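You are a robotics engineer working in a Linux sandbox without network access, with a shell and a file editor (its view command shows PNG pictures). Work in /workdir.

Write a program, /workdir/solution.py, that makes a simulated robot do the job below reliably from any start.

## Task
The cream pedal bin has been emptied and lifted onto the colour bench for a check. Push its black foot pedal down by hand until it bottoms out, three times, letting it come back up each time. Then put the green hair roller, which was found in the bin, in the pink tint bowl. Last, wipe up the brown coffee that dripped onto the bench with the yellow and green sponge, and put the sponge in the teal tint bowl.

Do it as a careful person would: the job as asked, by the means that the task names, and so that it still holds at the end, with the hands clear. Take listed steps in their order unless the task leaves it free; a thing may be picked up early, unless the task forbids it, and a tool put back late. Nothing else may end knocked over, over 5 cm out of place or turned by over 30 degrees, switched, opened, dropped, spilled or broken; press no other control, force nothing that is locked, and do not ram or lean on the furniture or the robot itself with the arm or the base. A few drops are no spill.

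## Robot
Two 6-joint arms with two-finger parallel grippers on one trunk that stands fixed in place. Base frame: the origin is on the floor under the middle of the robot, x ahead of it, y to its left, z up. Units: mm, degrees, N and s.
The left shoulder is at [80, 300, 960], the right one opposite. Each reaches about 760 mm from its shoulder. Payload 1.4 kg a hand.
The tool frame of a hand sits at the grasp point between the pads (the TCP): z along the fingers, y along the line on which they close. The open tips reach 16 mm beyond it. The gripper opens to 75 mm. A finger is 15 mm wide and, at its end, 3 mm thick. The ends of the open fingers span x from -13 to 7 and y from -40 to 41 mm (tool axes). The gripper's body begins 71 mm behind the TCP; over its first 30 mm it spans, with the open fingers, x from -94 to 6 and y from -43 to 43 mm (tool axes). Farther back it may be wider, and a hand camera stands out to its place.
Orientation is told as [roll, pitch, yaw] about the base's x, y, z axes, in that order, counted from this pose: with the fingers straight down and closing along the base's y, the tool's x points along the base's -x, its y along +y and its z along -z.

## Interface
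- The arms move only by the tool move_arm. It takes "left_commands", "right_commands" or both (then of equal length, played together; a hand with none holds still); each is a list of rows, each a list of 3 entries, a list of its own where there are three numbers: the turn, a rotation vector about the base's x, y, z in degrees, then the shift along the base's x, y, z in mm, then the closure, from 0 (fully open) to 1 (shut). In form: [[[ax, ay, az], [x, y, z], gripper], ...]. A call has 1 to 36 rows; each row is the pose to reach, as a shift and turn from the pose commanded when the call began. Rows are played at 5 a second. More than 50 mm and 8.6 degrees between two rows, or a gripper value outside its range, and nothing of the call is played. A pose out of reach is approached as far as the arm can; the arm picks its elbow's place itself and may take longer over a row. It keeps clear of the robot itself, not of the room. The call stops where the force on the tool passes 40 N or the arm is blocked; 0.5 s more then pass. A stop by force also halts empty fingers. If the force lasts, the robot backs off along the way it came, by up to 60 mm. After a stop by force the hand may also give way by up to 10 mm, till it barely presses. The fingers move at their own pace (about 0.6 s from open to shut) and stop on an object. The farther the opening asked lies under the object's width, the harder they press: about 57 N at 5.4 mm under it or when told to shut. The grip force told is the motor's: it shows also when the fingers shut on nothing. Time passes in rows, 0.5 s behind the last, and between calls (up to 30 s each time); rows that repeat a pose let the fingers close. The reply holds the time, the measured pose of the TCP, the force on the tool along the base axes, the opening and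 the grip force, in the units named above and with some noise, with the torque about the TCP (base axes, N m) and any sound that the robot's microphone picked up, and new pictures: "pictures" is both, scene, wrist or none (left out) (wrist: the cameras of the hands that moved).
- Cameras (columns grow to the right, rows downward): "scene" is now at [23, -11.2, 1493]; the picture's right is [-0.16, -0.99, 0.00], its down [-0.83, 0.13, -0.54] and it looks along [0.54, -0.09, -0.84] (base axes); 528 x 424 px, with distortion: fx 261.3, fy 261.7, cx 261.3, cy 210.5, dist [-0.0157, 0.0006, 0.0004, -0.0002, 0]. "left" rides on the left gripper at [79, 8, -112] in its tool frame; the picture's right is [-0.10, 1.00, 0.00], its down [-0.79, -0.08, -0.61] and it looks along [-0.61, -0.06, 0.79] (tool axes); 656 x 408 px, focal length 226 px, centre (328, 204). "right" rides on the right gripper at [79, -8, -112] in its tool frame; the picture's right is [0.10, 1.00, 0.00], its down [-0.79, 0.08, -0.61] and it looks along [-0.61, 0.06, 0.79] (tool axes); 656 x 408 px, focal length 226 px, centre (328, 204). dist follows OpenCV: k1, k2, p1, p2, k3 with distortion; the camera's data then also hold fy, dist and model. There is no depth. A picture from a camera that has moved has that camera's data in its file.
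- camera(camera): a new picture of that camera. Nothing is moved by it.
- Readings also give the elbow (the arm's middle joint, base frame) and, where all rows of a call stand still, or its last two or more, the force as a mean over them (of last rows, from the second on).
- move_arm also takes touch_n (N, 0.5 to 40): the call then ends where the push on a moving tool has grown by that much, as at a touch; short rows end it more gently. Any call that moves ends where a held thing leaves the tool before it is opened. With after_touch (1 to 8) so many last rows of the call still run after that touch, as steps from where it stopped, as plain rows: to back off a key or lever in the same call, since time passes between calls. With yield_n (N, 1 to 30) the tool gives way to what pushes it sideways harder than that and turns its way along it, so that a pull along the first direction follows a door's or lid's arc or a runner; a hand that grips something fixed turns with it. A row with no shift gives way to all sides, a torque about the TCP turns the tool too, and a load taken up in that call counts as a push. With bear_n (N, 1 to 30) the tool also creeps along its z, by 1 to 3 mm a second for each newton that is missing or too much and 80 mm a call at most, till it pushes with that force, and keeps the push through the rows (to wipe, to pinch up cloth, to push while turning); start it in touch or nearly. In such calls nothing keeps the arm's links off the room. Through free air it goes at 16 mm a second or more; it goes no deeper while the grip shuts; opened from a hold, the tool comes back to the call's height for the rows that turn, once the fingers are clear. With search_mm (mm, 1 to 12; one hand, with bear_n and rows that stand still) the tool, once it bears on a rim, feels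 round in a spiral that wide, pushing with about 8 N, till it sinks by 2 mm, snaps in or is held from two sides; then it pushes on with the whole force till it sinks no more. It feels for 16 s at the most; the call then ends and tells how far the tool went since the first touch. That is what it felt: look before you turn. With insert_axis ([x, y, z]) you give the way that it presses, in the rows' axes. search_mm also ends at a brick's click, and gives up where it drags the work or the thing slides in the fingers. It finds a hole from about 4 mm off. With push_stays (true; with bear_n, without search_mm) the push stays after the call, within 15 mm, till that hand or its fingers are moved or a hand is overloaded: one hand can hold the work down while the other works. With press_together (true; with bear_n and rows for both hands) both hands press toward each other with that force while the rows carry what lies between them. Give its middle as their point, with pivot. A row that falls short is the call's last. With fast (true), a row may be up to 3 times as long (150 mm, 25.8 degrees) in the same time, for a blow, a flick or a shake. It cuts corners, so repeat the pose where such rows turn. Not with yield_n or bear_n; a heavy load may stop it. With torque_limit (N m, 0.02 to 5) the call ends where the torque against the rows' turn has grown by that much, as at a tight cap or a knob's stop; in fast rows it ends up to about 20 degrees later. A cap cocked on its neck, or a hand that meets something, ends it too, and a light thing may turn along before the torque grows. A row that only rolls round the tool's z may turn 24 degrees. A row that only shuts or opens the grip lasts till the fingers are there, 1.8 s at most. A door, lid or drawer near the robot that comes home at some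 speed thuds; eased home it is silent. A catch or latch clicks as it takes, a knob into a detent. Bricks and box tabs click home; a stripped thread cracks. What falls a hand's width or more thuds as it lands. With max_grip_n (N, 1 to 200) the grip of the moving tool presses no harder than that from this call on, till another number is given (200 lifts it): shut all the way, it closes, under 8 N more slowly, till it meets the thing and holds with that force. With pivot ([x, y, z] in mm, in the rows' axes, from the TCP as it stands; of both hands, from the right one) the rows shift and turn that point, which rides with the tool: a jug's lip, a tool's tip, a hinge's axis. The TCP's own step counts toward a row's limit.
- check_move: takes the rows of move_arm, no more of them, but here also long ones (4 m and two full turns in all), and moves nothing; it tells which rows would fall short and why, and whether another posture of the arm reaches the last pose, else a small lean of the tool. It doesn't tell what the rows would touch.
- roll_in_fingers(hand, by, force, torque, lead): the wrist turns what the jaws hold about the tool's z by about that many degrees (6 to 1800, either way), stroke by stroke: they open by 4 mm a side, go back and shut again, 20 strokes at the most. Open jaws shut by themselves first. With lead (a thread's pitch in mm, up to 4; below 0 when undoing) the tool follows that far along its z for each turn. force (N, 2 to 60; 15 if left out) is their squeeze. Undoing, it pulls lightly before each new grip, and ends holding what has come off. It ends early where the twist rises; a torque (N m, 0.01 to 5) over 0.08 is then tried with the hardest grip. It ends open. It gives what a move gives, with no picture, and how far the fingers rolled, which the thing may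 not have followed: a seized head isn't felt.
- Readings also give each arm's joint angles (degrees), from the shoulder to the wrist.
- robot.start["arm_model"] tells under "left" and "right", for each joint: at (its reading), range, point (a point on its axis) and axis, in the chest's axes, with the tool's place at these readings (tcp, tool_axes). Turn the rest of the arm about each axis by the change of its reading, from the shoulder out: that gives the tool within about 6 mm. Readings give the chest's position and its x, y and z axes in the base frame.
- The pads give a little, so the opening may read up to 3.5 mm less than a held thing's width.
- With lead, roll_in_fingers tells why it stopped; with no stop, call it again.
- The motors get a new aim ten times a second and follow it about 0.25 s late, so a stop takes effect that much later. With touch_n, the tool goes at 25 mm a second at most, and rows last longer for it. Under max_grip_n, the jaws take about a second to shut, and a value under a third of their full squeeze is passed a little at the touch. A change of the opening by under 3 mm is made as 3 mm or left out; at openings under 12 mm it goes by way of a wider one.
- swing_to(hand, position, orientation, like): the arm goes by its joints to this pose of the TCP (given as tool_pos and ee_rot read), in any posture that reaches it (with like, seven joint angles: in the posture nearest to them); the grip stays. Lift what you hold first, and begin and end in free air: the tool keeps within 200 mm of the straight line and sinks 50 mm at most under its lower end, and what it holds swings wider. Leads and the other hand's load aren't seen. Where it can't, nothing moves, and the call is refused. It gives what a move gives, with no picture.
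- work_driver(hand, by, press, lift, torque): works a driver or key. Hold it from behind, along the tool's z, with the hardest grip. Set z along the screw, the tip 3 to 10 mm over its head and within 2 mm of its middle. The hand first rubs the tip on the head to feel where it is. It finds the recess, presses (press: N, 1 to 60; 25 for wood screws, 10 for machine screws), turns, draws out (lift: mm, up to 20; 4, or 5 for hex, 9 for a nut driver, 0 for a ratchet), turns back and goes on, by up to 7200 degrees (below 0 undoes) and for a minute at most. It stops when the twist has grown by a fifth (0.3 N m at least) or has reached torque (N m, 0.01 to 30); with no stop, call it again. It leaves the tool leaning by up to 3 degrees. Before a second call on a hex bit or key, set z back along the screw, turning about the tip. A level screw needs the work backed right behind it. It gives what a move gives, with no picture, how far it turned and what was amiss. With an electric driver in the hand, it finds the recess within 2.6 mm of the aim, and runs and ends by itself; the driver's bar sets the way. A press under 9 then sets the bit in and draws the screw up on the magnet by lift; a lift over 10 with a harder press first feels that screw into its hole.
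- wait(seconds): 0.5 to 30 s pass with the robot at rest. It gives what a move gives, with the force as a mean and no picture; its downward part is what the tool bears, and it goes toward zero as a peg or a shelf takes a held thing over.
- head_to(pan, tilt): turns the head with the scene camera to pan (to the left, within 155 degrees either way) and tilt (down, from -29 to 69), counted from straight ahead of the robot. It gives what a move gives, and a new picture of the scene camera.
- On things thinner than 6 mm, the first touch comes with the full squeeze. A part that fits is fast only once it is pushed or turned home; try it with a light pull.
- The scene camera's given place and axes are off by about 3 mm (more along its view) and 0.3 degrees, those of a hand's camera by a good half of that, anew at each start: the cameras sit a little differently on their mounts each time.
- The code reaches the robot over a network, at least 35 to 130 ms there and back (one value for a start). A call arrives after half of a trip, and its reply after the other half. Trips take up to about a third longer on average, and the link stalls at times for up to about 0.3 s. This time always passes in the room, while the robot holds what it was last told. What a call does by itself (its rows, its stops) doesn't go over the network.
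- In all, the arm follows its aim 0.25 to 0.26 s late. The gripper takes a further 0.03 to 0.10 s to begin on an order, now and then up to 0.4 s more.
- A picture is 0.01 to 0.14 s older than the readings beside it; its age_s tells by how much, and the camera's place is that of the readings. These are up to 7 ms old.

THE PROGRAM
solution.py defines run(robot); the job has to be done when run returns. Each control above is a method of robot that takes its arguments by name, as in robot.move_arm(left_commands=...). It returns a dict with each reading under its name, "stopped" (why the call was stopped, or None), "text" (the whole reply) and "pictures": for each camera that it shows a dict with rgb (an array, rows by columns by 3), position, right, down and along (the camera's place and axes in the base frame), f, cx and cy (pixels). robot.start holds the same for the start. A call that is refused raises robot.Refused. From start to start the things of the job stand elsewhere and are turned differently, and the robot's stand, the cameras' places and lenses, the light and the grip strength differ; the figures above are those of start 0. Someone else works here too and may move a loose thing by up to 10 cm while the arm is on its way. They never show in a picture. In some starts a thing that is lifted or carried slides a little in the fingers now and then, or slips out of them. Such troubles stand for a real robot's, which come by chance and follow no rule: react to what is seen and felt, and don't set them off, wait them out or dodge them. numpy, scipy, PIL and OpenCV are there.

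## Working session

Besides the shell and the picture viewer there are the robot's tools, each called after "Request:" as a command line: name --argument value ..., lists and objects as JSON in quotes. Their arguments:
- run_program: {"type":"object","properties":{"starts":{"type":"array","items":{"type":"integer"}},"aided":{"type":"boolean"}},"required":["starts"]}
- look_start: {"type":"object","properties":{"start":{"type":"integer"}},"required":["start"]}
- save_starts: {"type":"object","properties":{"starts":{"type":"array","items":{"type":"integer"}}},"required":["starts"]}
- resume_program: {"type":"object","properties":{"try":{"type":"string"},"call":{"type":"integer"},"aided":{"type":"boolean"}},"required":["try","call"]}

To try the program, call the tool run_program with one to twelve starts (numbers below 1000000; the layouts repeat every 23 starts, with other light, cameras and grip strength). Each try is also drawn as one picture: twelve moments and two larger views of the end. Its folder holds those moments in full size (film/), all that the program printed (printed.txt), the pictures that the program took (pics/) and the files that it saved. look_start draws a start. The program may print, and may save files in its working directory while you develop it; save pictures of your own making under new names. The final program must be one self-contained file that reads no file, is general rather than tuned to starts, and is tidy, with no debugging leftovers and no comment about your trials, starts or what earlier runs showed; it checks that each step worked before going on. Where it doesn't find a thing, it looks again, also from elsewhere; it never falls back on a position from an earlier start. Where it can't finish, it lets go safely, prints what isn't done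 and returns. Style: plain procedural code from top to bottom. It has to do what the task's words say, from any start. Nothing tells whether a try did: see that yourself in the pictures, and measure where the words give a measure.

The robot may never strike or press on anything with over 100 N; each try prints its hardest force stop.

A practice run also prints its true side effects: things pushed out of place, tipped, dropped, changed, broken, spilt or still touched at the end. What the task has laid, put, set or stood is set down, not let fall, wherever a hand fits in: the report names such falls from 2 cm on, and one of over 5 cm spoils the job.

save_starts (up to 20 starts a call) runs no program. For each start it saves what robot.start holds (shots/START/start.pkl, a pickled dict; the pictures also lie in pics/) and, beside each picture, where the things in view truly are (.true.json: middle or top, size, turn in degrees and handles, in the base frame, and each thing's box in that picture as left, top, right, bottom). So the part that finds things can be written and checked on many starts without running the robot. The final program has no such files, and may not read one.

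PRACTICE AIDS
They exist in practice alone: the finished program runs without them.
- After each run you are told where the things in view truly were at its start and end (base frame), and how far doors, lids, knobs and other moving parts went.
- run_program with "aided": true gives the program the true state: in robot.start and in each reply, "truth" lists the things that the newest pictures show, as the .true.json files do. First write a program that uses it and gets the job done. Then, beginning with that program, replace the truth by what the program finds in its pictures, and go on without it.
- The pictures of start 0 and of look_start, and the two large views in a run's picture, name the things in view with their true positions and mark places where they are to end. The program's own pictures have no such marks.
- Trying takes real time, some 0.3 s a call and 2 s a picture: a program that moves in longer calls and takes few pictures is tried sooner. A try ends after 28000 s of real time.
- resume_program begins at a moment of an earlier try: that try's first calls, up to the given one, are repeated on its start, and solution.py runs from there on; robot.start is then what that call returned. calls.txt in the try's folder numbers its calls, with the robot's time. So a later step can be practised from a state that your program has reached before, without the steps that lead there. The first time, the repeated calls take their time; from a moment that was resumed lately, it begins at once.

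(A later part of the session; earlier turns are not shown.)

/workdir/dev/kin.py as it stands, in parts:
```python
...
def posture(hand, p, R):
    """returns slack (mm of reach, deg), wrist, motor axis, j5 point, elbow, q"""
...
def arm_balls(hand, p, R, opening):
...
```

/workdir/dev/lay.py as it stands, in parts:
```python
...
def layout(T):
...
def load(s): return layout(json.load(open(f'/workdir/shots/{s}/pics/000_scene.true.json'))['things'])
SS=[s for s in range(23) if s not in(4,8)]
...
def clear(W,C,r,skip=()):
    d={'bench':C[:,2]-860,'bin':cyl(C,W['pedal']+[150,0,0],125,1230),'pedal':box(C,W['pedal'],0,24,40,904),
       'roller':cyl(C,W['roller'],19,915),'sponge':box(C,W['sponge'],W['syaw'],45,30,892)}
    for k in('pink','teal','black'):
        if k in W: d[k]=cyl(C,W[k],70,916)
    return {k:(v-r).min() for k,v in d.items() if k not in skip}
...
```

View /workdir/runs/004_start0/film.png

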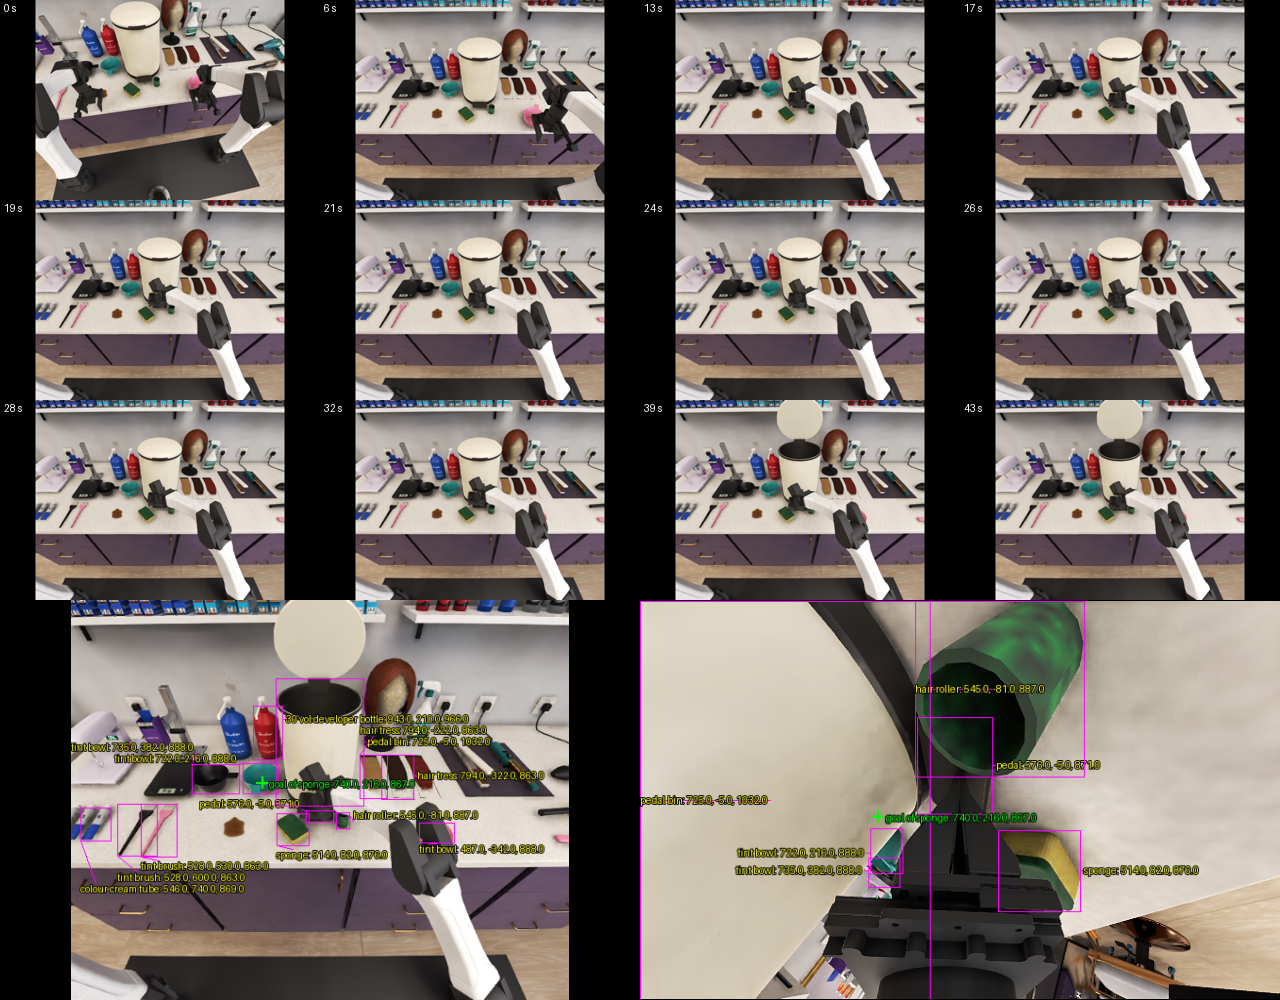

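```bash
cd /workdir; cat > dev/mot.py <<'E'
import pickle
import numpy as np, cv2
from scipy.spatial.transform import Rotation as Rot
DOWN = np.diag([-1.0, 1.0, -1.0])
UP = np.array([0.0, 0.0, 1.0])
BENCH = 860.0
SIDE = {'left': 1.0, 'right': -1.0}
UPPER, FORE, WRIST, FORE_BEND = 264.0, 252.3, 74.0, 13.8
WRIST_POINT = np.array([-44.0, 0.0, -166.3])
STIFF = np.array([80, 80, 80, 10, 10, 10.0])
S = {'cmd': {}, 'grip': {'left': 0.0, 'right': 0.0}}
LOG = []
def note(tag, r):
    S['r'] = r
    LOG.append((tag, r, {h: q.copy() for h, q in S['cmd'].items()}))
    return r
def dump():
    pickle.dump(LOG, open('log.pkl', 'wb'))
def orient(az, tilt, roll=0.0, lean=0.0):
    return (Rot.from_euler('ZXY', [az, lean, -tilt], degrees=True) * Rot.from_euler('z', roll, degrees=True)).as_matrix() @ DOWN
def pose(hand, r=None):
    r = r or S['r']
    return np.array(r[hand + '_tool_pos'], float), Rot.from_euler('xyz', r[hand + '_ee_rot'], degrees=True).as_matrix() @ DOWN
def ik(hand, p, R):
    W = p + R @ WRIST_POINT - [60.0, 300.0 * SIDE[hand], 960.0]
    az = np.arctan2(W[1], W[0])
    out = np.array([np.cos(az), np.sin(az), 0.0])
    z = R[:, 2]
    tilt = np.arctan2(z @ out, -z[2])
    motor = np.cos(tilt) * out + np.sin(tilt) * UP
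    r, h = W @ out - 20 - WRIST * np.sin(tilt), W[2] + WRIST * np.cos(tilt)
    d = np.hypot(r, h)
    bend = np.arccos(np.clip((d * d - UPPER**2 - FORE**2) / (2 * UPPER * FORE), -1, 1))
    q2 = np.pi / 2 - np.arctan2(h, r) - np.arctan2(FORE * np.sin(bend), UPPER + FORE * np.cos(bend))
    q4 = bend + np.radians(FORE_BEND)
    return np.degrees([az, q2, q4, np.pi - tilt - q2 - q4, np.arcsin(z[1] * out[0] - z[0] * out[1]), np.arctan2(-R[:, 1] @ motor, -R[:, 0] @ motor)])
def chain(hand, q):
    a = np.radians(q)
    out, across = np.array([np.cos(a[0]), np.sin(a[0]), 0.0]), np.array([-np.sin(a[0]), np.cos(a[0]), 0.0])
    ray = lambda t: np.sin(t) * out + np.cos(t) * UP
    base = np.array([60.0, 300.0 * SIDE[hand], 960.0])
    sh = base + 20 * out
    el = sh + UPPER * ray(a[1])
    j5 = el + FORE * ray(a[1] + a[2] - np.radians(FORE_BEND))
    t = a[1] + a[2] + a[3]
    W = j5 + WRIST * ray(t)
    motor = ray(t - np.pi / 2)
    back = -np.cos(a[4]) * ray(t) - np.sin(a[4]) * across
    y0 = np.cross(back, motor)
    R = np.c_[-np.cos(a[5]) * motor - np.sin(a[5]) * y0, np.cos(a[5]) * y0 - np.sin(a[5]) * motor, -back]
    return W - R @ WRIST_POINT, R, np.array([base, sh, el, j5, W, W]), np.array([UP, across, across, across, motor, back])
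def fk(hand, q):
    return chain(hand, q)[:2]
def torques(hand, q, force, moment=(0, 0, 0), at=None):
    p, R, o, a = chain(hand, q)
    at = p if at is None else at
    return np.sum(a * (np.cross(at - o, force) / 1000 + moment), axis=1)
def give(hand, q, force, moment=(0, 0, 0), at=None):
    return np.degrees(torques(hand, q, force, moment, at) / STIFF)
def joints(hand, r=None):
    return ik(hand, *pose(hand, r))
def show(tag, hand):
    r = S['r']
    print(tag, 't', r['time'], r[hand + '_tool_pos'], r[hand + '_ee_rot'], 'F', r[hand + '_ft_force'], 'open', r[hand + '_opening'], r[hand + '_grasp_force'], 'lag', np.round(S['cmd'][hand] - joints(hand), 1), r['stopped'] or '', [l for l in r['text'].split('\n') if 'heard' in l] or '')
def play(robot, hand, qs, grip=None, tag='play', **kw):
    if grip is not None: S['grip'][hand] = grip
    qs = list(qs)
    while qs:
        p0, R0 = fk(hand, S['cmd'][hand])
        part, qs = qs[:36], qs[36:]
        rows = []
        for q in part:
            p, R = fk(hand, q)
            rows.append([Rot.from_matrix(R @ R0.T).as_rotvec(degrees=True).tolist(), (p - p0).tolist(), S['grip'][hand]])
        k = dict(kw)
        if qs: k.pop('pictures', None)
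        r = robot.move_arm(**{hand + '_commands': rows}, **k)
        S['cmd'][hand] = part[-1].copy()
        if r['stopped']:
            q = joints(hand, r)
            S['cmd'][hand] = q - give(hand, q, r[hand + '_ft_force'], r[hand + '_moment'])
            print(r['text'])
            qs = []
        note(tag, r)
    show(tag, hand)
    return r
def ramp(hand, q0, q1, step=35.0, turn=7.0):
    (p0, R0), (p1, R1) = fk(hand, q0), fk(hand, q1)
    n = int(max(1, np.ceil(np.linalg.norm(p1 - p0) / step), np.ceil(np.degrees(Rot.from_matrix(R1 @ R0.T).magnitude()) / turn), np.ceil(np.abs(q1 - q0).max() / turn)))
    return [q0 + (q1 - q0) * k / n for k in range(1, n + 1)]
def jgo(robot, hand, q, grip=None, step=30.0, hold=0, **kw):
    return play(robot, hand, ramp(hand, S['cmd'][hand], q, step) + [q] * hold, grip, **kw)
def go(robot, hand, p, R, grip=None, force=(0, 0, 0), **kw):
    q = ik(hand, np.array(p, float), R)
    kw['tag'] = kw.get('tag', 'go') + str(np.round(p))
    return jgo(robot, hand, q + give(hand, q, force), grip, **kw)
def begin(robot):
    for h in SIDE: S['cmd'][h] = joints(h, robot.start)
    note('start', robot.start)
def tr(name):
    return [(t.get('now'), t['centre'], t.get('tilt')) for t in S['r'].get('truth', []) if t['name'] == name]
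E
python3 - <<'E'
import sys; sys.path.insert(0,'/workdir/dev')
from mot import *
for h in SIDE:
    R=orient(20,35,40,10); p=np.array([500,0,900.]); q=ik(h,p,R); P,Q=fk(h,q); print(q,P,abs(Q-R).max())
E
cat > dev/e3.py <<'E'
def radial(h, p): return np.degrees(np.arctan2(p[1] - 300 * SIDE[h], p[0] - 60))
def run(robot):
    begin(robot)
    W = layout(robot.start['truth'])
    try:
        for hand, s in (('left', 1), ('right', -1)):
            p, R = pose(hand)
            go(robot, hand, p + [-30, 0, 110], R, 0)
            go(robot, hand, [200, s * 540, 1000], orient(s * 60, 10), 0)
        note('head', robot.head_to(pan=0, tilt=48))
        h = 'right'
        R = orient(radial(h, W['pedal']), 35, 60)
        tip = W['pedal'] - [5, 0, 0]
        p = tip - 16 * R[:, 2]
        go(robot, h, p + [-120, -60, 110], R, 1)
        go(robot, h, p + [0, 0, 40], R, 1)
        go(robot, h, p + [0, 0, 25], R, 1, pictures='both')
        go(robot, h, p + [0, 0, 5], R, 1, step=6)
        for F in (3, 6, 9, 12, 15, 18, 21, 24, 27, 30):
            go(robot, h, p + [0, 0, 0], R, 1, force=(0, 0, -F), step=10, hold=2, pictures='scene', tag='F%d' % F); print('    ', tr('pedal'), tr('pedal bin'))
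        go(robot, h, p + [0, 0, 0], R, 1, step=12, hold=2, pictures='scene'); print('    ', tr('pedal'))
        go(robot, h, p + [0, 0, 35], R, 1, step=8, hold=2, pictures='scene'); print('    ', tr('pedal'))
        go(robot, h, p + [-100, -60, 110], R, 0)
        # roller
        R = orient(radial(h, W['roller']) - 10, 35)
        p = W['roller'] + [0, 0, 8]
        go(robot, h, p + [-40, -20, 100], R, 0, pictures='both'); print(tr('hair roller'))
        go(robot, h, p + [-10, -5, 55], R, 0, step=15, pictures='both'); print(tr('hair roller'))
        go(robot, h, p, R, 0, step=10, hold=1, pictures='both'); print(tr('hair roller'))
        go(robot, h, p, R, 1, hold=5, max_grip_n=10, pictures='both'); print(tr('hair roller'))
        go(robot, h, p + [-10, -5, 80], R, 1, step=15, pictures='both'); print(tr('hair roller'))
        R = orient(radial(h, W['pink']), 35)
        p = np.r_[W['pink'][:2], 900]
        go(robot, h, p + [0, 0, 80], R, 1, pictures='both'); print(tr('hair roller'))
        for z in (30, 15, 5, -5, -15):
            go(robot, h, p + [0, 0, z], R, 1, step=8, hold=1, pictures='both'); print(tr('hair roller'))
        go(robot, h, p + [0, 0, 0], R, 1, step=8, hold=1)
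        go(robot, h, p + [0, 0, 0], R, 0.25, hold=3, pictures='both'); print(tr('hair roller'))
        go(robot, h, p + [-10, 0, 80], R, step=15, pictures='both'); print(tr('hair roller'))
        go(robot, h, [200, -540, 1000], orient(-60, 10), 0, pictures='scene')
    finally:
        dump()
E
cat > dev/mk.sh <<'E'
cd /workdir; (cat dev/mot.py; sed -n '/^def layout/,/^    return W/p' dev/lay.py; cat dev/$1) > solution.py
E
sh dev/mk.sh e3.py
```

```text
[-40.6086741   52.34144161  49.31393237  67.29320862  34.71953593
  93.98398037] [5.00000000e+02 3.55271368e-14 9.00000000e+02] 2.220446049250313e-16
[36.43752021 36.56868453 79.63826168 27.59471669 -1.48264334 20.88686795] [ 5.00000000e+02 -3.55271368e-15  9.00000000e+02] 1.1102230246251565e-16
```

Request:
run_program --starts '[0]' --aided true

```text
start 0: the program ran to its end; ended at 71 s after 37 calls; force stops 0; side effects: benchsponge was laid on the spill, not wiped over it; picture: runs/005_start0/film.png
truly, at the start (base frame, mm): pedal middle [575.0, -5.0, 899.0], turned to -0.0 degrees (shut 0.0, open 6.0); hair roller middle [545.0, -81.0, 887.0], turned 69.0 degrees; tint bowl middle [487.0, -342.0, 888.0], turned -24.0 degrees; sponge middle [514.0, 82.0, 876.0]; tint bowl middle [722.0, 216.0, 888.0], turned 179.0 degrees; tint brush middle [528.0, 530.0, 863.0], turned 0.0 degrees; tint brush middle [528.0, 600.0, 863.0], turned 0.0 degrees; tint bowl middle [735.0, 382.0, 888.0], turned -90.0 degrees; kitchen scale tare button middle [687.0, 505.0, 879.0], slid to -0.0 (shut 0.0, open 2.0); middle right top colour drawer middle [597.0, -418.0, 660.0], slid to 0.0 (shut 0.0, open 352.0); middle left colour door middle [438.0, 177.0, 458.0], turned to 0.0 degrees (shut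 0.0, open 100.0)
truly, at the end (base frame, mm): pedal middle [575.0, -5.0, 899.0], turned to -0.0 degrees (shut 0.0, open 6.0); hair roller middle [477.0, -335.0, 891.0], turned 53.0 degrees; tint bowl middle [487.0, -342.0, 888.0], turned -24.0 degrees; sponge middle [514.0, 82.0, 876.0]; tint bowl middle [722.0, 216.0, 888.0], turned 179.0 degrees; tint brush middle [528.0, 530.0, 863.0], turned 0.0 degrees; tint brush middle [528.0, 600.0, 863.0], turned 0.0 degrees; colour cream tube middle [546.0, 740.0, 869.0], turned -90.0 degrees
truly, parts that move: pedal turns from 0 (shut) to 6 (open) degrees: -0 at the start, -0 to 6.5 on the way, -0 at the end; kitchen scale tare button slides from 0 (shut) to 2 (open) mm: -0 at the start, -0 to -0 on the way, -0 at the end; middle right top colour drawer slides from 0 (shut) to 352 (open) mm: 0 at the start, 0 to 0 on the way, 0 at the end; middle left colour door turns from 0 (shut) to 100 (open) degrees: 0 at the start, 0 to 0 on the way, 0 at the end; pedal bin lid turns from 0 (shut) to 94 (open) degrees: -0 at the start, -0 to 31.7 on the way, -0 at the end; 30 vol developer pump slides from 0 (shut) to 13 (open) mm: -0 at the start, -0 to -0 on the way, -0 at the end
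74.5 0.0 lag [-0.2  0.5 -0.5  0.1 -0.2 -0.3]  
[(None, [545.0, -81.0, 887.0], 0)]
go[535. -86. 950.] t 46.1 [530.1, -87.3, 952.6] [-0.1, -34.7, 14.9] F [-9.4, -3.1, -3.8] open 74.5 0.1 lag [-0.1  1.  -0.9 -0.4 -0.3 -0.4]  
[(None, [545.0, -81.0, 887.0], 0)]
go[545. -81. 895.] t 48.1 [545.2, -78.5, 903.4] [0.2, -35.7, 14.8] F [0.1, 0.0, 1.7] open 74.5 0.1 lag [-0.2  0.7  0.4 -0.4 -0.3 -0.3]  
[(None, [545.0, -81.0, 887.0], 0)]
go[545. -81. 895.] t 52.6 [545.6, -79.2, 900.3] [0.0, -35.8, 14.4] F [0.8, 0.6, 1.6] open 34.3 13.5 lag [-0.2  0.6 -0.1  0.3  0.2 -0. ]  
[(None, [545.0, -82.0, 888.0], 0)]
go[535. -86. 975.] t 54.4 [534.2, -84.9, 964.5] [-0.3, -33.9, 14.6] F [-1.9, -0.4, -3.4] open 34.3 13.3 lag [-0.2 -1.  -0.4  0.2  0.   0. ]  
[(None, [533.0, -87.0, 951.0], 2)]
go[ 471. -335.  980.] t 56.8 [469.8, -335.3, 976.5] [-0.1, -34.3, -4.9] F [3.6, -0.7, 1.4] open 34.3 13.2 lag [ 0.1 -0.5  0.  -0.3  0.1  0. ]  
[(None, [469.0, -334.0, 963.0], 1)]
go[ 471. -335.  930.] t 59.0 [470.3, -335.3, 935.2] [-0.1, -35.3, -4.9] F [-1.7, 0.6, 1.7] open 34.3 13.2 lag [ 0.   0.6  0.4 -0.7  0.1  0. ]  
[(None, [470.0, -334.0, 922.0], 2)]
go[ 471. -335.  915.] t 60.1 [470.3, -335.2, 918.6] [-0.1, -35.3, -4.9] F [-0.8, 0.2, 2.0] open 34.3 13.2 lag [ 0.   0.5  0.1 -0.3  0.1  0. ]  
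[(None, [470.0, -334.0, 905.0], 2)]
go[ 471. -335.  905.] t 61.3 [470.6, -334.9, 908.8] [-0.1, -35.3, -4.9] F [-0.6, 0.4, 1.4] open 34.3 13.4 lag [-0.   0.5  0.2 -0.4  0.2  0.1]  
[(None, [470.0, -334.0, 896.0], 2)]
go[ 471. -335.  895.] t 62.5 [474.8, -335.5, 905.0] [-0.1, -36.5, -4.9] F [-1.5, -0.7, 3.6] open 34.3 13.4 lag [ 0.   0.9  0.6 -0.1  0.1  0. ]  
[(None, [474.0, -334.0, 892.0], 2)]
go[ 471. -335.  885.] t 63.7 [480.4, -336.3, 903.5] [-0.1, -38.3, -4.9] F [-1.3, -0.2, 6.6] open 34.3 13.0 lag [0.1 1.7 1.  0.7 0.1 0. ]  
[(None, [480.0, -335.0, 892.0], 1)]
go[ 471. -335.  900.] t 64.8 [477.5, -335.8, 904.6] [-0.1, -37.3, -4.9] F [-1.3, -0.1, -0.6] open 34.3 13.4 lag [ 0.   0.4 -0.4  2.3  0.1  0. ]  
go[ 471. -335.  900.] t 66.4 [472.2, -335.5, 901.9] [0.0, -36.0, -4.9] F [1.0, -0.2, 0.6] open 56.3 0.1 lag [ 0.1  0.4 -0.5  1.1 -0.  -0. ]  
[(None, [477.0, -335.0, 891.0], 0)]
go[ 461. -335.  980.] t 68.2 [459.6, -333.7, 972.0] [0.0, -34.2, -4.8] F [-3.0, 0.3, -4.2] open 56.3 0.0 lag [-0.1 -0.6 -0.9  0.6  0.1  0.1]  
[(None, [477.0, -335.0, 891.0], 0)]
go[ 200 -540 1000] t 71.1 [198.5, -538.6, 997.1] [-0.1, -9.6, -59.9] F [0.6, -0.5, -1.5] open 74.9 0.1 lag [ 0.1  0.1 -0.8  0.3  0.1 -0.2]
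```

```bash
cd /workdir; sed -n 6,36p runs/005_start0/printed.txt | sed 's/open .* lag/lag/; s/(None, \[725.0, -5.0, 1032.0\], 0)/B/' | cut -c1-170; python3 - <<'E'
import sys; sys.path.insert(0,'/workdir/dev')
from mot import *
L=pickle.load(open('runs/005_start0/log.pkl','rb'))
A=[];B=[]
for tag,r,c in L[1:]:
    q=joints('right',r); A.append(c['right']-q); B.append(-torques('right',q,r['right_ft_force'],r['right_moment']))
A=np.radians(A);B=np.array(B)
for i in range(6):
    k=np.polyfit(A[:,i],B[:,i],1); print(i,k.round(2),np.std(B[:,i]-np.polyval(k,A[:,i])).round(3),np.std(B[:,i]).round(3))
E
```

```text
go[562. -10. 957.] t 15.8 [561.4, -9.2, 962.5] [-32.0, -17.1, 94.7] F [-7.8, -3.7, -0.7] lag [-0.1  1.1 -1.   0.8  0.   0.1]  
go[562. -10. 942.] t 16.5 [560.5, -9.7, 948.5] [-31.6, -16.8, 94.5] F [3.7, 3.3, 2.2] lag [-0.1  0.8 -0.1 -0.3  0.2  0.1]  
go[562. -10. 922.] t 17.9 [561.7, -9.4, 926.7] [-31.7, -16.9, 94.6] F [-4.4, -1.5, 1.2] lag [-0.   0.6 -0.3  0.2  0.1  0.1]  
F3[562. -10. 917.] t 19.5 [561.1, -8.3, 925.5] [-31.6, -16.9, 94.6] F [3.2, 2.8, 6.8] lag [-0.2  1.8  1.5  1.1  0.7 -0.2]  
     [(0.0, [575.0, -5.0, 899.0], None)] [B]
F6[562. -10. 917.] t 21.0 [560.3, -8.0, 924.1] [-31.7, -16.9, 94.7] F [3.2, 3.1, 8.5] lag [-0.3  3.2  1.5  3.8  1.4 -0.6]  
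     [(0.0, [575.0, -5.0, 899.0], None)] [B]
F9[562. -10. 917.] t 22.6 [560.3, -8.3, 923.1] [-31.4, -16.8, 94.6] F [1.5, 1.4, 12.3] lag [-0.2  4.1  2.7  5.3  1.9 -1. ]  
     [(0.0, [575.0, -5.0, 899.0], None)] [B]
F12[562. -10. 917.] t 24.2 [559.1, -8.7, 921.4] [-31.1, -16.7, 94.6] F [-0.5, 0.3, 13.1] lag [-0.2  5.4  3.2  7.3  2.5 -1.4]  
     [(0.0, [575.0, -5.0, 899.0], None)] [B]
F15[562. -10. 917.] t 25.7 [558.1, -9.0, 919.1] [-30.7, -16.5, 94.5] F [-1.7, 0.6, 15.4] lag [-0.3  6.4  4.   9.   3.1 -1.7]  
     [(0.3, [575.0, -5.0, 898.0], None)] [B]
F18[562. -10. 917.] t 27.3 [557.6, -8.5, 906.6] [-29.7, -16.1, 94.3] F [-0.2, 0.5, 13.1] lag [-0.3  6.3  4.7 11.4  3.6 -2.1]  
     [(3.0, [575.0, -5.0, 886.0], None)] [B]
F21[562. -10. 917.] t 28.9 [557.4, -8.3, 891.0] [-28.4, -16.0, 94.4] F [2.3, 2.3, 15.2] lag [-0.1  6.   5.1 14.1  3.4 -2.7]  ['heard: click']
     [(6.5, [576.0, -5.0, 871.0], None)] [B]
F24[562. -10. 917.] t 30.4 [555.3, -8.7, 887.6] [-27.9, -15.8, 94.4] F [2.0, 1.1, 17.1] lag [-0.1  7.2  5.5 16.1  3.9 -3.1]  
     [(6.5, [576.0, -5.0, 871.0], None)] [B]
F27[562. -10. 917.] t 32.0 [555.1, -8.8, 886.6] [-27.6, -15.8, 94.4] F [-0.6, 0.4, 19.6] lag [-0.1  8.2  6.5 17.8  4.3 -3.5]  
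     [(6.5, [576.0, -5.0, 871.0], None)] [B]
F30[562. -10. 917.] t 33.6 [554.2, -8.4, 885.1] [-27.4, -15.7, 94.3] F [1.5, 1.6, 21.8] lag [-0.2  9.2  7.3 19.7  5.  -3.8]  
     [(6.5, [576.0, -5.0, 871.0], None)] [B]
go[562. -10. 917.] t 38.3 [562.0, -9.0, 914.7] [-30.9, -16.6, 94.5] F [-1.8, -0.6, 1.3] lag [-0.  -0.4  0.4 -0.2 -0.1 -0. ]  
     [(2.9, [575.0, -5.0, 887.0], None)]
go[562. -10. 952.] t 40.3 [562.2, -9.6, 954.5] [-31.7, -16.9, 94.7] F [-4.4, -3.3, -1.8] lag [ 0.   0.6 -0.7  0.6 -0.  -0.1]  ['heard: thud']
     [(-0.0, [575.0, -5.0, 899.0], None)]
go[ 462.  -70. 1027.] t 41.9 [466.1, -67.1, 1024.8] [-31.2, -16.7, 94.7] F [5.7, 2.4, 3.5] lag [ 0.1 -1.   0.8  0.2 -0.2 -0.2]  
go[ 505. -101.  995.] t 44.7 [502.5, -99.6, 996.5] [0.0, -35.1, 14.9] F [0.4, 0.6, -0.4] lag [-0.2  0.5 -0.5  0.1 -0.2 -0.3]  
[(None, [545.0, -81.0, 887.0], 0)]
go[535. -86. 950.] t 46.1 [530.1, -87.3, 952.6] [-0.1, -34.7, 14.9] F [-9.4, -3.1, -3.8] lag [-0.1  1.  -0.9 -0.4 -0.3 -0.4]  
0 [ 6.195e+01 -5.000e-02] 0.269 0.297
1 [77.41 -0.19] 1.038 3.839
2 [7.054e+01 7.000e-02] 0.996 2.926
3 [ 9.21 -0.17] 0.889 1.262
4 [9.11 0.  ] 0.103 0.256
5 [ 8.78 -0.01] 0.12 0.204
```

```bash
cd /workdir/dev; python3 - <<'E'
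from lay import *
from mot import orient as ori
def ok2(h,p,R,m=10):
    o=posture(h,p,R); q=o['q']
    return o['reach']>m and abs(q[3])<84 and abs(q[4])<75 and abs(q[5])<112
for s in SS:
    W=load(s); h='left'
    res=[]
    for az in (W['syaw'],W['syaw']+180):
      for tilt in (10,20,25,30,35,40,45):
        for lean in (0,-5,5,-10,10,-15,15):
            R=ori(az,tilt,0,lean); p=np.r_[W['sponge'][:2],882]
            if not(ok2(h,p,R) and ok2(h,p+[0,0,50],R,5)): continue
            C,r=arm_balls(h,p,R,75); far=np.linalg.norm(C-p,axis=1)>58
            c=clear(W,C[far],r[far],('sponge',)); k=min(c,key=c.get)
            c2=clear(W,C[~far],r[~far],('sponge','bench'))
            if c[k]>15: res.append((abs(tilt-40)+abs(lean)*1.5,round((az+180)%360-180),tilt,lean,round(c[k]),k,round(min(c2.values()))))
    res.sort()
    az0=np.degrees(np.arctan2(W['teal'][1]-300,W['teal'][0]-60))
    b=[]
    for tilt in range(30,70,3):
        R=ori(az0,tilt); p=np.r_[W['teal'][:2],905]-8*np.array([np.cos(np.radians(az0)),np.sin(np.radians(az0)),0])
        if ok2(h,p,R,6):
            C,r=arm_balls(h,p,R,70); c=clear(W,C,r,('teal','sponge')); b=(tilt,{k:round(v) for k,v in c.items() if v<60}); break
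    print(s,res[0][1:] if res else None,'| bowl',b)
E
```

```text
0 (39, 40, -5, 15, 'pedal', 10) | bowl (54, {'bench': 29, 'bin': 37, 'black': 57})
1 (-21, 40, 0, 41, 'bench', 79) | bowl (48, {'bench': 29, 'bin': 40, 'black': 55})
2 (-55, 40, 0, 41, 'bench', 92) | bowl (45, {'bench': 29, 'bin': 27})
3 (-117, 40, 10, 36, 'bench', 36) | bowl (51, {'bench': 29, 'bin': 42, 'black': 50})
5 (-78, 40, 0, 35, 'bin', 52) | bowl (57, {'bench': 22, 'bin': 41, 'black': 51})
6 (-46, 40, 0, 41, 'bench', 43) | bowl (36, {'bench': 28, 'bin': 37, 'black': 53})
7 (-119, 40, 15, 24, 'pedal', 22) | bowl (54, {'bench': 29, 'bin': 43, 'black': 51})
9 (-95, 45, 5, 17, 'bin', 24) | bowl (51, {'bench': 29, 'bin': 29})
10 (56, 40, -15, 20, 'pedal', 11) | bowl (57, {'bench': 22, 'bin': 44, 'black': 51})
11 (-110, 40, 5, 23, 'pedal', 16) | bowl (51, {'bench': 29, 'bin': 41, 'black': 53})
12 (0, 40, 0, 41, 'bench', 50) | bowl (33, {'bench': 28, 'bin': 39, 'black': 58})
13 (-74, 40, 0, 41, 'bench', 80) | bowl (45, {'bench': 29, 'bin': 39, 'black': 55})
14 (12, 40, -10, 17, 'pedal', 8) | bowl (42, {'bench': 28, 'bin': 39, 'black': 58})
15 (29, 40, 0, 41, 'bench', 56) | bowl (45, {'bench': 29, 'bin': 31, 'black': 60})
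16 (-97, 40, 0, 18, 'bin', 27) | bowl (45, {'bench': 29, 'bin': 39, 'black': 55})
17 (49, 40, -5, 32, 'pedal', 31) | bowl (60, {'bench': 14, 'bin': 40})
18 (-86, 40, 5, 16, 'bin', 13) | bowl (48, {'bench': 29, 'bin': 39, 'black': 57})
19 (5, 40, 0, 41, 'bench', 104) | bowl (36, {'bench': 28, 'bin': 39, 'black': 59})
20 (-106, 40, 5, 40, 'bench', 56) | bowl (57, {'bench': 22, 'bin': 38, 'black': 54})
21 (-1, 40, 0, 41, 'bench', 67) | bowl (48, {'bench': 29, 'bin': 41, 'black': 52})
22 (-75, 40, 0, 41, 'bench', 59) | bowl (48, {'bench': 29, 'bin': 40, 'black': 56})
```

```bash
cd /workdir; cat > dev/e4.py <<'E'
def radial(h, p): return np.degrees(np.arctan2(p[1] - 300 * SIDE[h], p[0] - 60))
def proj(c,P):
    P=np.atleast_2d(P)-c['position']
    x=P@c['right']/(P@c['along']); y=P@c['down']/(P@c['along'])
    if 'dist' in c:
        k1,k2,p1,p2,k3=c['dist']; r=x*x+y*y; g=1+k1*r+k2*r*r
        x,y=x*g+2*p1*x*y+p2*(r+2*x*x),y*g+p1*(r+2*y*y)+2*p2*x*y
    return np.c_[c['f']*x+c['cx'],c.get('fy',c['f'])*y+c['cy']]
def stain(c, W):
    X, Y = np.meshgrid(np.arange(380, W['pedal'][0] + 80, 2.), np.arange(W['pedal'][1] + 100, W['pedal'][1] + 450, 2.))
    P = np.c_[X.ravel(), Y.ravel(), np.full(X.size, 860.)]
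    u = proj(c, P).astype(np.float32)
    im = cv2.remap(c['rgb'], u[:, 0].reshape(X.shape), u[:, 1].reshape(X.shape), cv2.INTER_LINEAR).astype(float)
    im /= np.median(im.reshape(-1, 3), 0)
    m = ((im[..., 0] > 1.25 * im[..., 1]) & (im[..., 1] > 1.2 * im[..., 2]) & (im[..., 0] > .2)).astype(np.uint8)
    n, l, st, _ = cv2.connectedComponentsWithStats(m)
    if n < 2: return None
    k = 1 + st[1:, 4].argmax(); q = P[(l == k).ravel()]
    print('stain', q.mean(0).round(), np.ptp(q, axis=0), len(q) * 4)
    return q.mean(0)
def exact(robot, h, p, R, grip=None, pictures=None, **kw):
    go(robot, h, p, R, grip, **kw)
    k = {'pictures': pictures} if pictures else {}
    jgo(robot, h, S['cmd'][h] + ik(h, p, R) - joints(h), grip, tag='fix', **k)
def run(robot):
    begin(robot)
    W = layout(robot.start['truth'])
    try:
        for hand, s in (('left', 1), ('right', -1)):
            p, R = pose(hand)
            go(robot, hand, p + [-30, 0, 110], R, 0)
            go(robot, hand, [200, s * 540, 1000], orient(s * 60, 10), 0)
        note('head', robot.head_to(pan=0, tilt=48))
        st = stain(S['r']['pictures']['scene'], W)
        h = 'left'
        az = (W['syaw'] + 115) % 180 - 115
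        R = orient(az, 40, 0, -5 if az > 30 else 0)
        p = np.r_[W['sponge'][:2], 882]
        go(robot, h, [380, 250, 1020], orient(-10, 35))
        go(robot, h, p + [-20, 0, 100], R, 0, pictures='both'); print(tr('sponge'))
        W = layout(S['r']['truth'] + [t for t in robot.start['truth'] if t['name'] != 'sponge'])
        p = np.r_[W['sponge'][:2], 882]
        exact(robot, h, p + [0, 0, 45], R, 0, step=15, pictures='both'); print(tr('sponge'))
        exact(robot, h, p, R, 0, step=10, hold=1, pictures='both'); print(tr('sponge'))
        play(robot, h, [S['cmd'][h]] * 6, 1, max_grip_n=15, pictures='both'); print(tr('sponge'))
        go(robot, h, p + [0, 0, 80], R, 1, step=15, pictures='both'); print(tr('sponge'))
        R = orient(radial(h, st), 40)
        side = R[:, 1]
        for F in (3, 6, 9):
            a, b = st + [0, 0, 22] + 60 * side, st + [0, 0, 22] - 60 * side
            go(robot, h, a + [0, 0, 60], R)
            go(robot, h, a, R, step=10, pictures='both'); print(tr('sponge'))
            go(robot, h, a, R, force=(0, 0, -F), step=8, hold=1, pictures='both'); print(tr('sponge'))
            go(robot, h, (a + b) / 2, R, force=(0, 0, -F), step=12, pictures='both'); print(tr('sponge'))
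            go(robot, h, b, R, force=(0, 0, -F), step=12, pictures='both'); print(tr('sponge'))
            go(robot, h, b + [0, 0, 60], R, step=15)
            go(robot, h, a + [-120, 130, 100], R, pictures='both'); print(tr('sponge'))
            stain(S['r']['pictures']['scene'], W)
        az = radial(h, W['teal']); d = np.array([np.cos(np.radians(az)), np.sin(np.radians(az)), 0])
        p = np.r_[W['teal'][:2], 900] - 8 * d
        for tilt in range(40, 70, 2):
            R = orient(az, tilt)
            if ik(h, p, R)[2] > 32: break
        print('tilt', tilt)
        go(robot, h, p - 120 * d + [0, 0, 90], R, pictures='both')
        go(robot, h, p + [0, 0, 65], R, step=15, pictures='both'); print(tr('sponge'), tr('tint bowl'))
        for z in (30, 15, 5, -5):
            go(robot, h, p + [0, 0, z], R, step=8, hold=1, pictures='both'); print(tr('sponge'), tr('tint bowl'))
        play(robot, h, [S['cmd'][h]] * 4, 0.1, pictures='both'); print(tr('sponge'), tr('tint bowl'))
        go(robot, h, p + [0, 0, 70] - 30 * d, R, step=10, pictures='both'); print(tr('sponge'), tr('tint bowl'))
        go(robot, h, p - 200 * d + [0, 0, 90], R)
        go(robot, h, [200, 540, 1000], orient(60, 10), 0, pictures='scene')
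    finally:
        dump()
E
sh dev/mk.sh e4.py
```

```text
(no output)
```

Request:
run_program --starts '[2]' --aided true

```text
start 2: the program ran to its end; ended at 90 s after 44 calls; force stops 0; side effects: sponge was let fall 3 cm into its place; picture: runs/006_start2/film.png
truly, at the start (base frame, mm): pedal middle [545.0, -5.0, 899.0], turned to -0.0 degrees (shut 0.0, open 6.0); hair roller middle [524.0, -250.0, 887.0], turned -29.0 degrees; tint bowl middle [489.0, -427.0, 888.0], turned -149.0 degrees; sponge middle [500.0, 162.0, 876.0]; tint bowl middle [689.0, 206.0, 888.0], turned -176.0 degrees; tint brush middle [499.0, 530.0, 863.0], turned 0.0 degrees; middle right top colour drawer middle [597.0, -418.0, 660.0], slid to 0.0 (shut 0.0, open 352.0); tint bowl middle [706.0, 382.0, 888.0], turned -90.0 degrees; tint brush middle [499.0, 600.0, 863.0], turned 0.0 degrees; kitchen scale tare button middle [658.0, 505.0, 879.0], slid to -0.0 (shut 0.0, open 2.0); hair tress middle [794.0, -322.0, 863.0], its own corners [[665.0, -279.0, 863.0], [663.0, -354.0, 863.0], [923.0, -359.0, 863.0], [924.0, -284.0, 863.0]], 100% lying open; hair tress middle [794.0, -222.0, 863.0], its own corners [[665.0, -179.0, 863.0], [663.0, -254.0, 864.0], [922.0, -259.0, 863.0], [924.0, -184.0, 863.0]], 100% lying open; hair tress middle [794.0, -422.0, 863.0], its own corners [[665.0, -379.0, 863.0], [663.0, -454.0, 863.0], [923.0, -459.0, 863.0], [924.0, -384.0, 864.0]], 100% lying open; pedal bin middle [695.0, -5.0, 1032.0], turned -90.0 degrees; kitchen scale middle [744.0, 560.0, 869.0], turned -90.0 degrees
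truly, at the end (base frame, mm): pedal middle [545.0, -5.0, 899.0], turned to -0.0 degrees (shut 0.0, open 6.0); hair roller middle [524.0, -250.0, 887.0], turned -29.0 degrees; tint bowl middle [489.0, -427.0, 888.0], turned -149.0 degrees; sponge middle [677.0, 207.0, 911.0]; tint bowl middle [656.0, 200.0, 888.0], turned 177.0 degrees; tint brush middle [499.0, 530.0, 863.0], turned 0.0 degrees; tint brush middle [499.0, 600.0, 863.0], turned 0.0 degrees; colour cream tube middle [546.0, 740.0, 869.0], turned -90.0 degrees
truly, parts that move: pedal turns from 0 (shut) to 6 (open) degrees: -0 at the start, -0 to -0 on the way, -0 at the end; middle right top colour drawer slides from 0 (shut) to 352 (open) mm: 0 at the start, 0 to 0 on the way, 0 at the end; kitchen scale tare button slides from 0 (shut) to 2 (open) mm: -0 at the start, -0 to -0 on the way, -0 at the end; pedal bin lid turns from 0 (shut) to 94 (open) degrees: -0 at the start, -0 to -0 on the way, -0 at the end; 30 vol developer pump slides from 0 (shut) to 13 (open) mm: -0 at the start, -0 to -0 on the way, -0 at the end; middle left colour door turns from 0 (shut) to 100 (open) degrees: 0 at the start, 0 to 0 on the way, 0 at the end; wringer crank turns from 0 (shut) to 360 (open) degrees: 0 at the start, 0 to 0 on the way, 0 at the end; 20 vol developer pump slides from 0 (shut) to 13 (open) mm: -0 at the start, -0 to -0 on the way, -0 at the end
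] [0.1, -39.8, -1.9] F [5.5, 2.6, 2.7] open 28.2 9.3 lag [ 0.2 -0.7  0.5  0.2 -0.5 -0.5]  
[(None, [408.0, 478.0, 975.0], None)]
tilt 46
go[580. 225. 990.] t 71.6 [575.1, 225.7, 990.0] [0.0, -45.1, -8.7] F [-9.8, 1.8, -3.2] open 28.2 8.9 lag [-0.   0.5 -0.2 -1.2  0.4  0.4]  
go[699. 208. 965.] t 74.2 [692.4, 209.5, 963.4] [0.3, -46.3, -8.6] F [-5.2, 1.2, -0.3] open 28.2 9.1 lag [ 0.   0.1 -0.   0.2  0.   0.3]  
[(None, [704.0, 195.0, 951.0], None)] [(None, [489.0, -427.0, 888.0], 0), (None, [689.0, 206.0, 888.0], 0), (None, [706.0, 382.0, 888.0], 0)]
go[699. 208. 930.] t 76.0 [697.8, 208.6, 921.2] [0.2, -44.8, -8.6] F [5.1, -0.6, -0.4] open 28.2 8.8 lag [-0.  -1.5  1.6 -1.3  0.1  0.3]  
[(None, [706.0, 195.0, 907.0], None)] [(None, [489.0, -427.0, 888.0], 0), (None, [688.0, 202.0, 888.0], 0), (None, [706.0, 382.0, 888.0], 0)]
go[699. 208. 915.] t 77.3 [699.4, 207.0, 909.3] [0.2, -45.5, -8.7] F [9.5, -1.3, 2.1] open 28.2 9.2 lag [ 0.1 -1.1  1.  -0.5  0.1  0.3]  
[(None, [705.0, 195.0, 897.0], None)] [(None, [489.0, -427.0, 888.0], 0), (None, [687.0, 199.0, 888.0], 0), (None, [706.0, 382.0, 888.0], 0)]
go[699. 208. 905.] t 78.5 [701.0, 207.1, 902.8] [0.2, -45.9, -8.6] F [8.5, -1.1, 2.1] open 28.2 9.1 lag [ 0.1 -1.2  1.9 -0.8  0.1  0.2]  
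[(None, [706.0, 196.0, 892.0], None)] [(None, [489.0, -427.0, 888.0], 0), (None, [688.0, 198.0, 888.0], 0), (None, [706.0, 382.0, 888.0], 0)]
go[699. 208. 895.] t 79.7 [703.1, 206.2, 898.9] [0.2, -46.8, -8.7] F [7.6, -1.0, 1.7] open 28.2 9.4 lag [ 0.1 -0.8  2.  -0.4  0.1  0.3]  
[(None, [707.0, 196.0, 891.0], None)] [(None, [489.0, -427.0, 888.0], 0), (None, [688.0, 198.0, 888.0], 0), (None, [706.0, 382.0, 888.0], 0)]
play t 81.4 [701.4, 206.8, 897.6] [0.0, -46.4, -8.5] F [3.3, -1.2, 0.8] open 67.2 0.0 lag [ 0.1 -0.6  1.5 -0.5  0.2  0.2]  
[(None, [706.0, 197.0, 896.0], None)] [(None, [489.0, -427.0, 888.0], 0), (None, [688.0, 198.0, 888.0], 0), (None, [706.0, 382.0, 888.0], 0)]
go[669. 213. 970.] t 83.8 [671.8, 209.6, 964.2] [0.0, -45.7, -8.6] F [9.0, -1.4, 1.8] open 67.2 0.1 lag [ 0.2 -1.4  1.3 -0.3  0.2  0.2]  
[(None, [684.0, 206.0, 938.0], None)] [(None, [489.0, -427.0, 888.0], 0), (None, [679.0, 201.0, 888.0], 0), (None, [706.0, 382.0, 888.0], 0)]
go[501. 237. 990.] t 86.2 [502.8, 236.1, 988.6] [-0.1, -45.6, -8.4] F [5.3, -0.9, 1.3] open 67.2 0.2 lag [-0.  -0.7  0.7 -0.4  0.3  0.2]  
go[ 200  540 1000] t 89.8 [200.4, 539.6, 994.9] [0.1, -9.5, 60.4] F [0.4, 0.2, -1.2] open 75.0 0.0 lag [ 0.1 -0.4 -0.8  0.7 -0.2 -0.5]
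```

```bash
cd /workdir; sed -n 5,64p runs/006_start2/printed.txt | sed 's/ lag \[.*\]  / /; s/(None, //g; s/, None)//g; s/ t [0-9.]* / /' | tr '\n' '~' | sed 's/~\[\[/ [[/g' | tr '~' '\n' | cut -c1-150
```

```text
stain [524. 281. 860.] [72. 64.  0.] 3572
go[ 380  250 1020] [381.5, 250.5, 1018.7] [-0.3, -34.4, -10.0] F [4.9, 0.7, 3.0] open 75.0 0.1 
go[480. 162. 982.] [479.4, 163.8, 981.3] [-0.1, -39.5, -53.8] F [-3.6, 1.4, -1.3] open 75.0 0.0  [[500.0, 162.0, 876.0]]
go[500. 162. 927.] [500.8, 160.7, 932.2] [0.7, -40.2, -54.6] F [-1.2, 0.2, 1.2] open 75.0 0.1 
fix [499.7, 162.4, 928.2] [-0.1, -40.2, -54.5] F [0.3, -1.0, 1.4] open 75.0 0.0  [[500.0, 162.0, 876.0]]
go[500. 162. 882.] [500.4, 161.4, 887.4] [0.3, -40.4, -54.9] F [2.1, -0.7, 1.6] open 75.0 0.0 
fix [499.3, 161.6, 880.4] [-0.1, -39.8, -54.4] F [-2.9, 1.0, 0.9] open 75.0 0.1  [[500.0, 162.0, 876.0]]
play [501.4, 160.6, 881.8] [0.1, -40.4, -54.5] F [2.1, 0.2, 2.1] open 30.7 8.8  [[498.0, 158.0, 878.0]]
go[500. 162. 962.] [498.8, 162.5, 953.3] [-0.8, -39.2, -53.7] F [-0.1, -0.8, -1.4] open 28.2 9.3  [[496.0, 159.0, 945.0]]
go[527. 341. 942.] [526.5, 339.3, 938.9] [-0.1, -39.4, -2.7] F [7.6, 0.7, 0.6] open 28.2 9.3 
go[527. 341. 882.] [527.9, 340.2, 887.7] [0.0, -40.5, -2.6] F [1.6, -0.9, 1.2] open 28.2 9.0  [[529.0, 340.0, 883.0]]
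go[527. 341. 882.] [525.3, 340.2, 882.5] [-0.1, -39.6, -2.3] F [-2.1, -1.1, 1.9] open 28.3 10.0  [[527.0, 341.0, 879.0]]
go[524. 281. 882.] [525.6, 292.7, 880.3] [2.5, -39.6, -2.7] F [6.3, 2.5, 2.3] open 28.3 10.4  [[527.0, 297.0, 878.0]]
go[522. 221. 882.] [520.8, 232.7, 880.7] [2.1, -40.0, -2.5] F [1.0, 2.8, 3.3] open 28.3 9.6  [[523.0, 235.0, 878.0]]
go[522. 221. 942.] [521.9, 224.2, 931.6] [0.5, -38.8, -2.3] F [-2.2, 0.8, -4.5] open 28.2 9.3 
go[407. 471. 982.] [407.4, 473.6, 979.7] [0.1, -39.8, -1.8] F [5.2, 2.4, 1.4] open 28.2 9.7  [[406.0, 479.0, 973.0]]
go[527. 341. 942.] [519.8, 341.0, 940.5] [-0.6, -39.2, -2.2] F [-6.0, -0.7, -1.5] open 28.2 9.3 
go[527. 341. 882.] [527.2, 341.1, 886.4] [-0.4, -40.2, -2.2] F [0.8, 0.6, 1.6] open 28.2 9.5  [[528.0, 343.0, 882.0]]
go[527. 341. 882.] [524.1, 340.2, 878.2] [-0.5, -39.3, -2.1] F [-4.9, -1.2, 4.5] open 28.4 9.7  [[526.0, 343.0, 877.0]]
go[524. 281. 882.] [523.6, 300.4, 877.5] [4.0, -39.2, -2.7] F [-1.0, 4.9, 4.3] open 28.4 10.6  [[526.0, 306.0, 877.0]]
go[522. 221. 882.] [518.9, 240.6, 878.3] [4.1, -39.0, -2.9] F [-2.8, 2.7, 4.5] open 28.4 10.0  [[521.0, 244.0, 877.0]]
go[522. 221. 942.] [520.7, 222.2, 933.1] [0.3, -39.0, -2.4] F [-2.8, 0.9, -2.2] open 28.2 9.7 
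go[407. 471. 982.] [409.0, 474.9, 982.0] [0.1, -39.9, -1.7] F [4.2, 2.5, 1.8] open 28.2 9.6  [[408.0, 480.0, 976.0]]
go[527. 341. 942.] [523.9, 340.7, 944.7] [-0.5, -39.8, -2.1] F [-3.9, 0.4, -0.2] open 28.2 10.2 
go[527. 341. 882.] [527.5, 341.7, 888.5] [-0.1, -40.4, -2.3] F [3.9, 0.8, 1.8] open 28.2 9.1  [[528.0, 343.0, 884.0]]
go[527. 341. 882.] [523.3, 341.1, 875.9] [-0.4, -38.8, -2.0] F [-0.7, 0.1, 7.0] open 28.6 10.8  [[526.0, 343.0, 877.0]]
go[524. 281. 882.] [522.2, 311.6, 874.7] [6.2, -38.6, -2.9] F [3.7, 5.7, 6.8] open 28.6 11.1  [[524.0, 320.0, 877.0]]
go[522. 221. 882.] [517.9, 252.7, 875.4] [6.2, -38.8, -2.9] F [-3.2, 5.4, 8.3] open 28.6 10.5  [[521.0, 259.0, 877.0]]
go[522. 221. 942.] [519.9, 224.0, 931.4] [0.4, -38.8, -2.2] F [-5.2, 1.2, -3.4] open 28.2 9.2 
go[407. 471. 982.] [409.2, 472.9, 981.1] [0.1, -39.8, -1.9] F [5.5, 2.6, 2.7] open 28.2 9.3  [[408.0, 478.0, 975.0]]
tilt 46
go[580. 225. 990.] [575.1, 225.7, 990.0] [0.0, -45.1, -8.7] F [-9.8, 1.8, -3.2] open 28.2 8.9 
go[699. 208. 965.] [692.4, 209.5, 963.4] [0.3, -46.3, -8.6] F [-5.2, 1.2, -0.3] open 28.2 9.1  [[704.0, 195.0, 951.0]] [[489.0, -427.0, 888.0], 0), [6
go[699. 208. 930.] [697.8, 208.6, 921.2] [0.2, -44.8, -8.6] F [5.1, -0.6, -0.4] open 28.2 8.8  [[706.0, 195.0, 907.0]] [[489.0, -427.0, 888.0], 0), [6
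go[699. 208. 915.] [699.4, 207.0, 909.3] [0.2, -45.5, -8.7] F [9.5, -1.3, 2.1] open 28.2 9.2  [[705.0, 195.0, 897.0]] [[489.0, -427.0, 888.0], 0), [68
go[699. 208. 905.] [701.0, 207.1, 902.8] [0.2, -45.9, -8.6] F [8.5, -1.1, 2.1] open 28.2 9.1  [[706.0, 196.0, 892.0]] [[489.0, -427.0, 888.0], 0), [68
```

```bash
cd /workdir; cat > dev/sheet.py <<'E'
import sys,pickle,cv2,numpy as np
# usage: sheet.py run cam cols scale idx...
run,cam,cols,sc=sys.argv[1],sys.argv[2],int(sys.argv[3]),float(sys.argv[4])
import glob,os
fs=sorted(glob.glob(f'/workdir/runs/{run}*/pics/*_{cam}.png'))
if len(sys.argv)>5: fs=[f for f in fs if int(os.path.basename(f)[:3]) in map(int,sys.argv[5:])]
ims=[]
for f in fs:
    im=cv2.imread(f)
    if cam=='scene': im=im[60:300,90:440]
    im=cv2.resize(im,None,fx=sc,fy=sc,interpolation=cv2.INTER_AREA if sc<1 else cv2.INTER_CUBIC)
    cv2.putText(im,os.path.basename(f)[:3],(3,18),0,.6,(0,255,255),2); ims.append(im)
while len(ims)%cols: ims.append(ims[0]*0)
cv2.imwrite('/workdir/dev/z.png',np.vstack([np.hstack(ims[i:i+cols]) for i in range(0,len(ims),cols)]))
E
ls runs/006_start2/pics | grep left.png | tr '\n' ' '; python3 dev/sheet.py 006 left 4 0.55
```

```text
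000_left.png 008_left.png 010_left.png 012_left.png 013_left.png 014_left.png 016_left.png 017_left.png 018_left.png 019_left.png 021_left.png 023_left.png 024_left.png 025_left.png 026_left.png 028_left.png 030_left.png 031_left.png 032_left.png 033_left.png 035_left.png 036_left.png 037_left.png 038_left.png 039_left.png 040_left.png 041_left.png 042_left.png 043_left.png 
```

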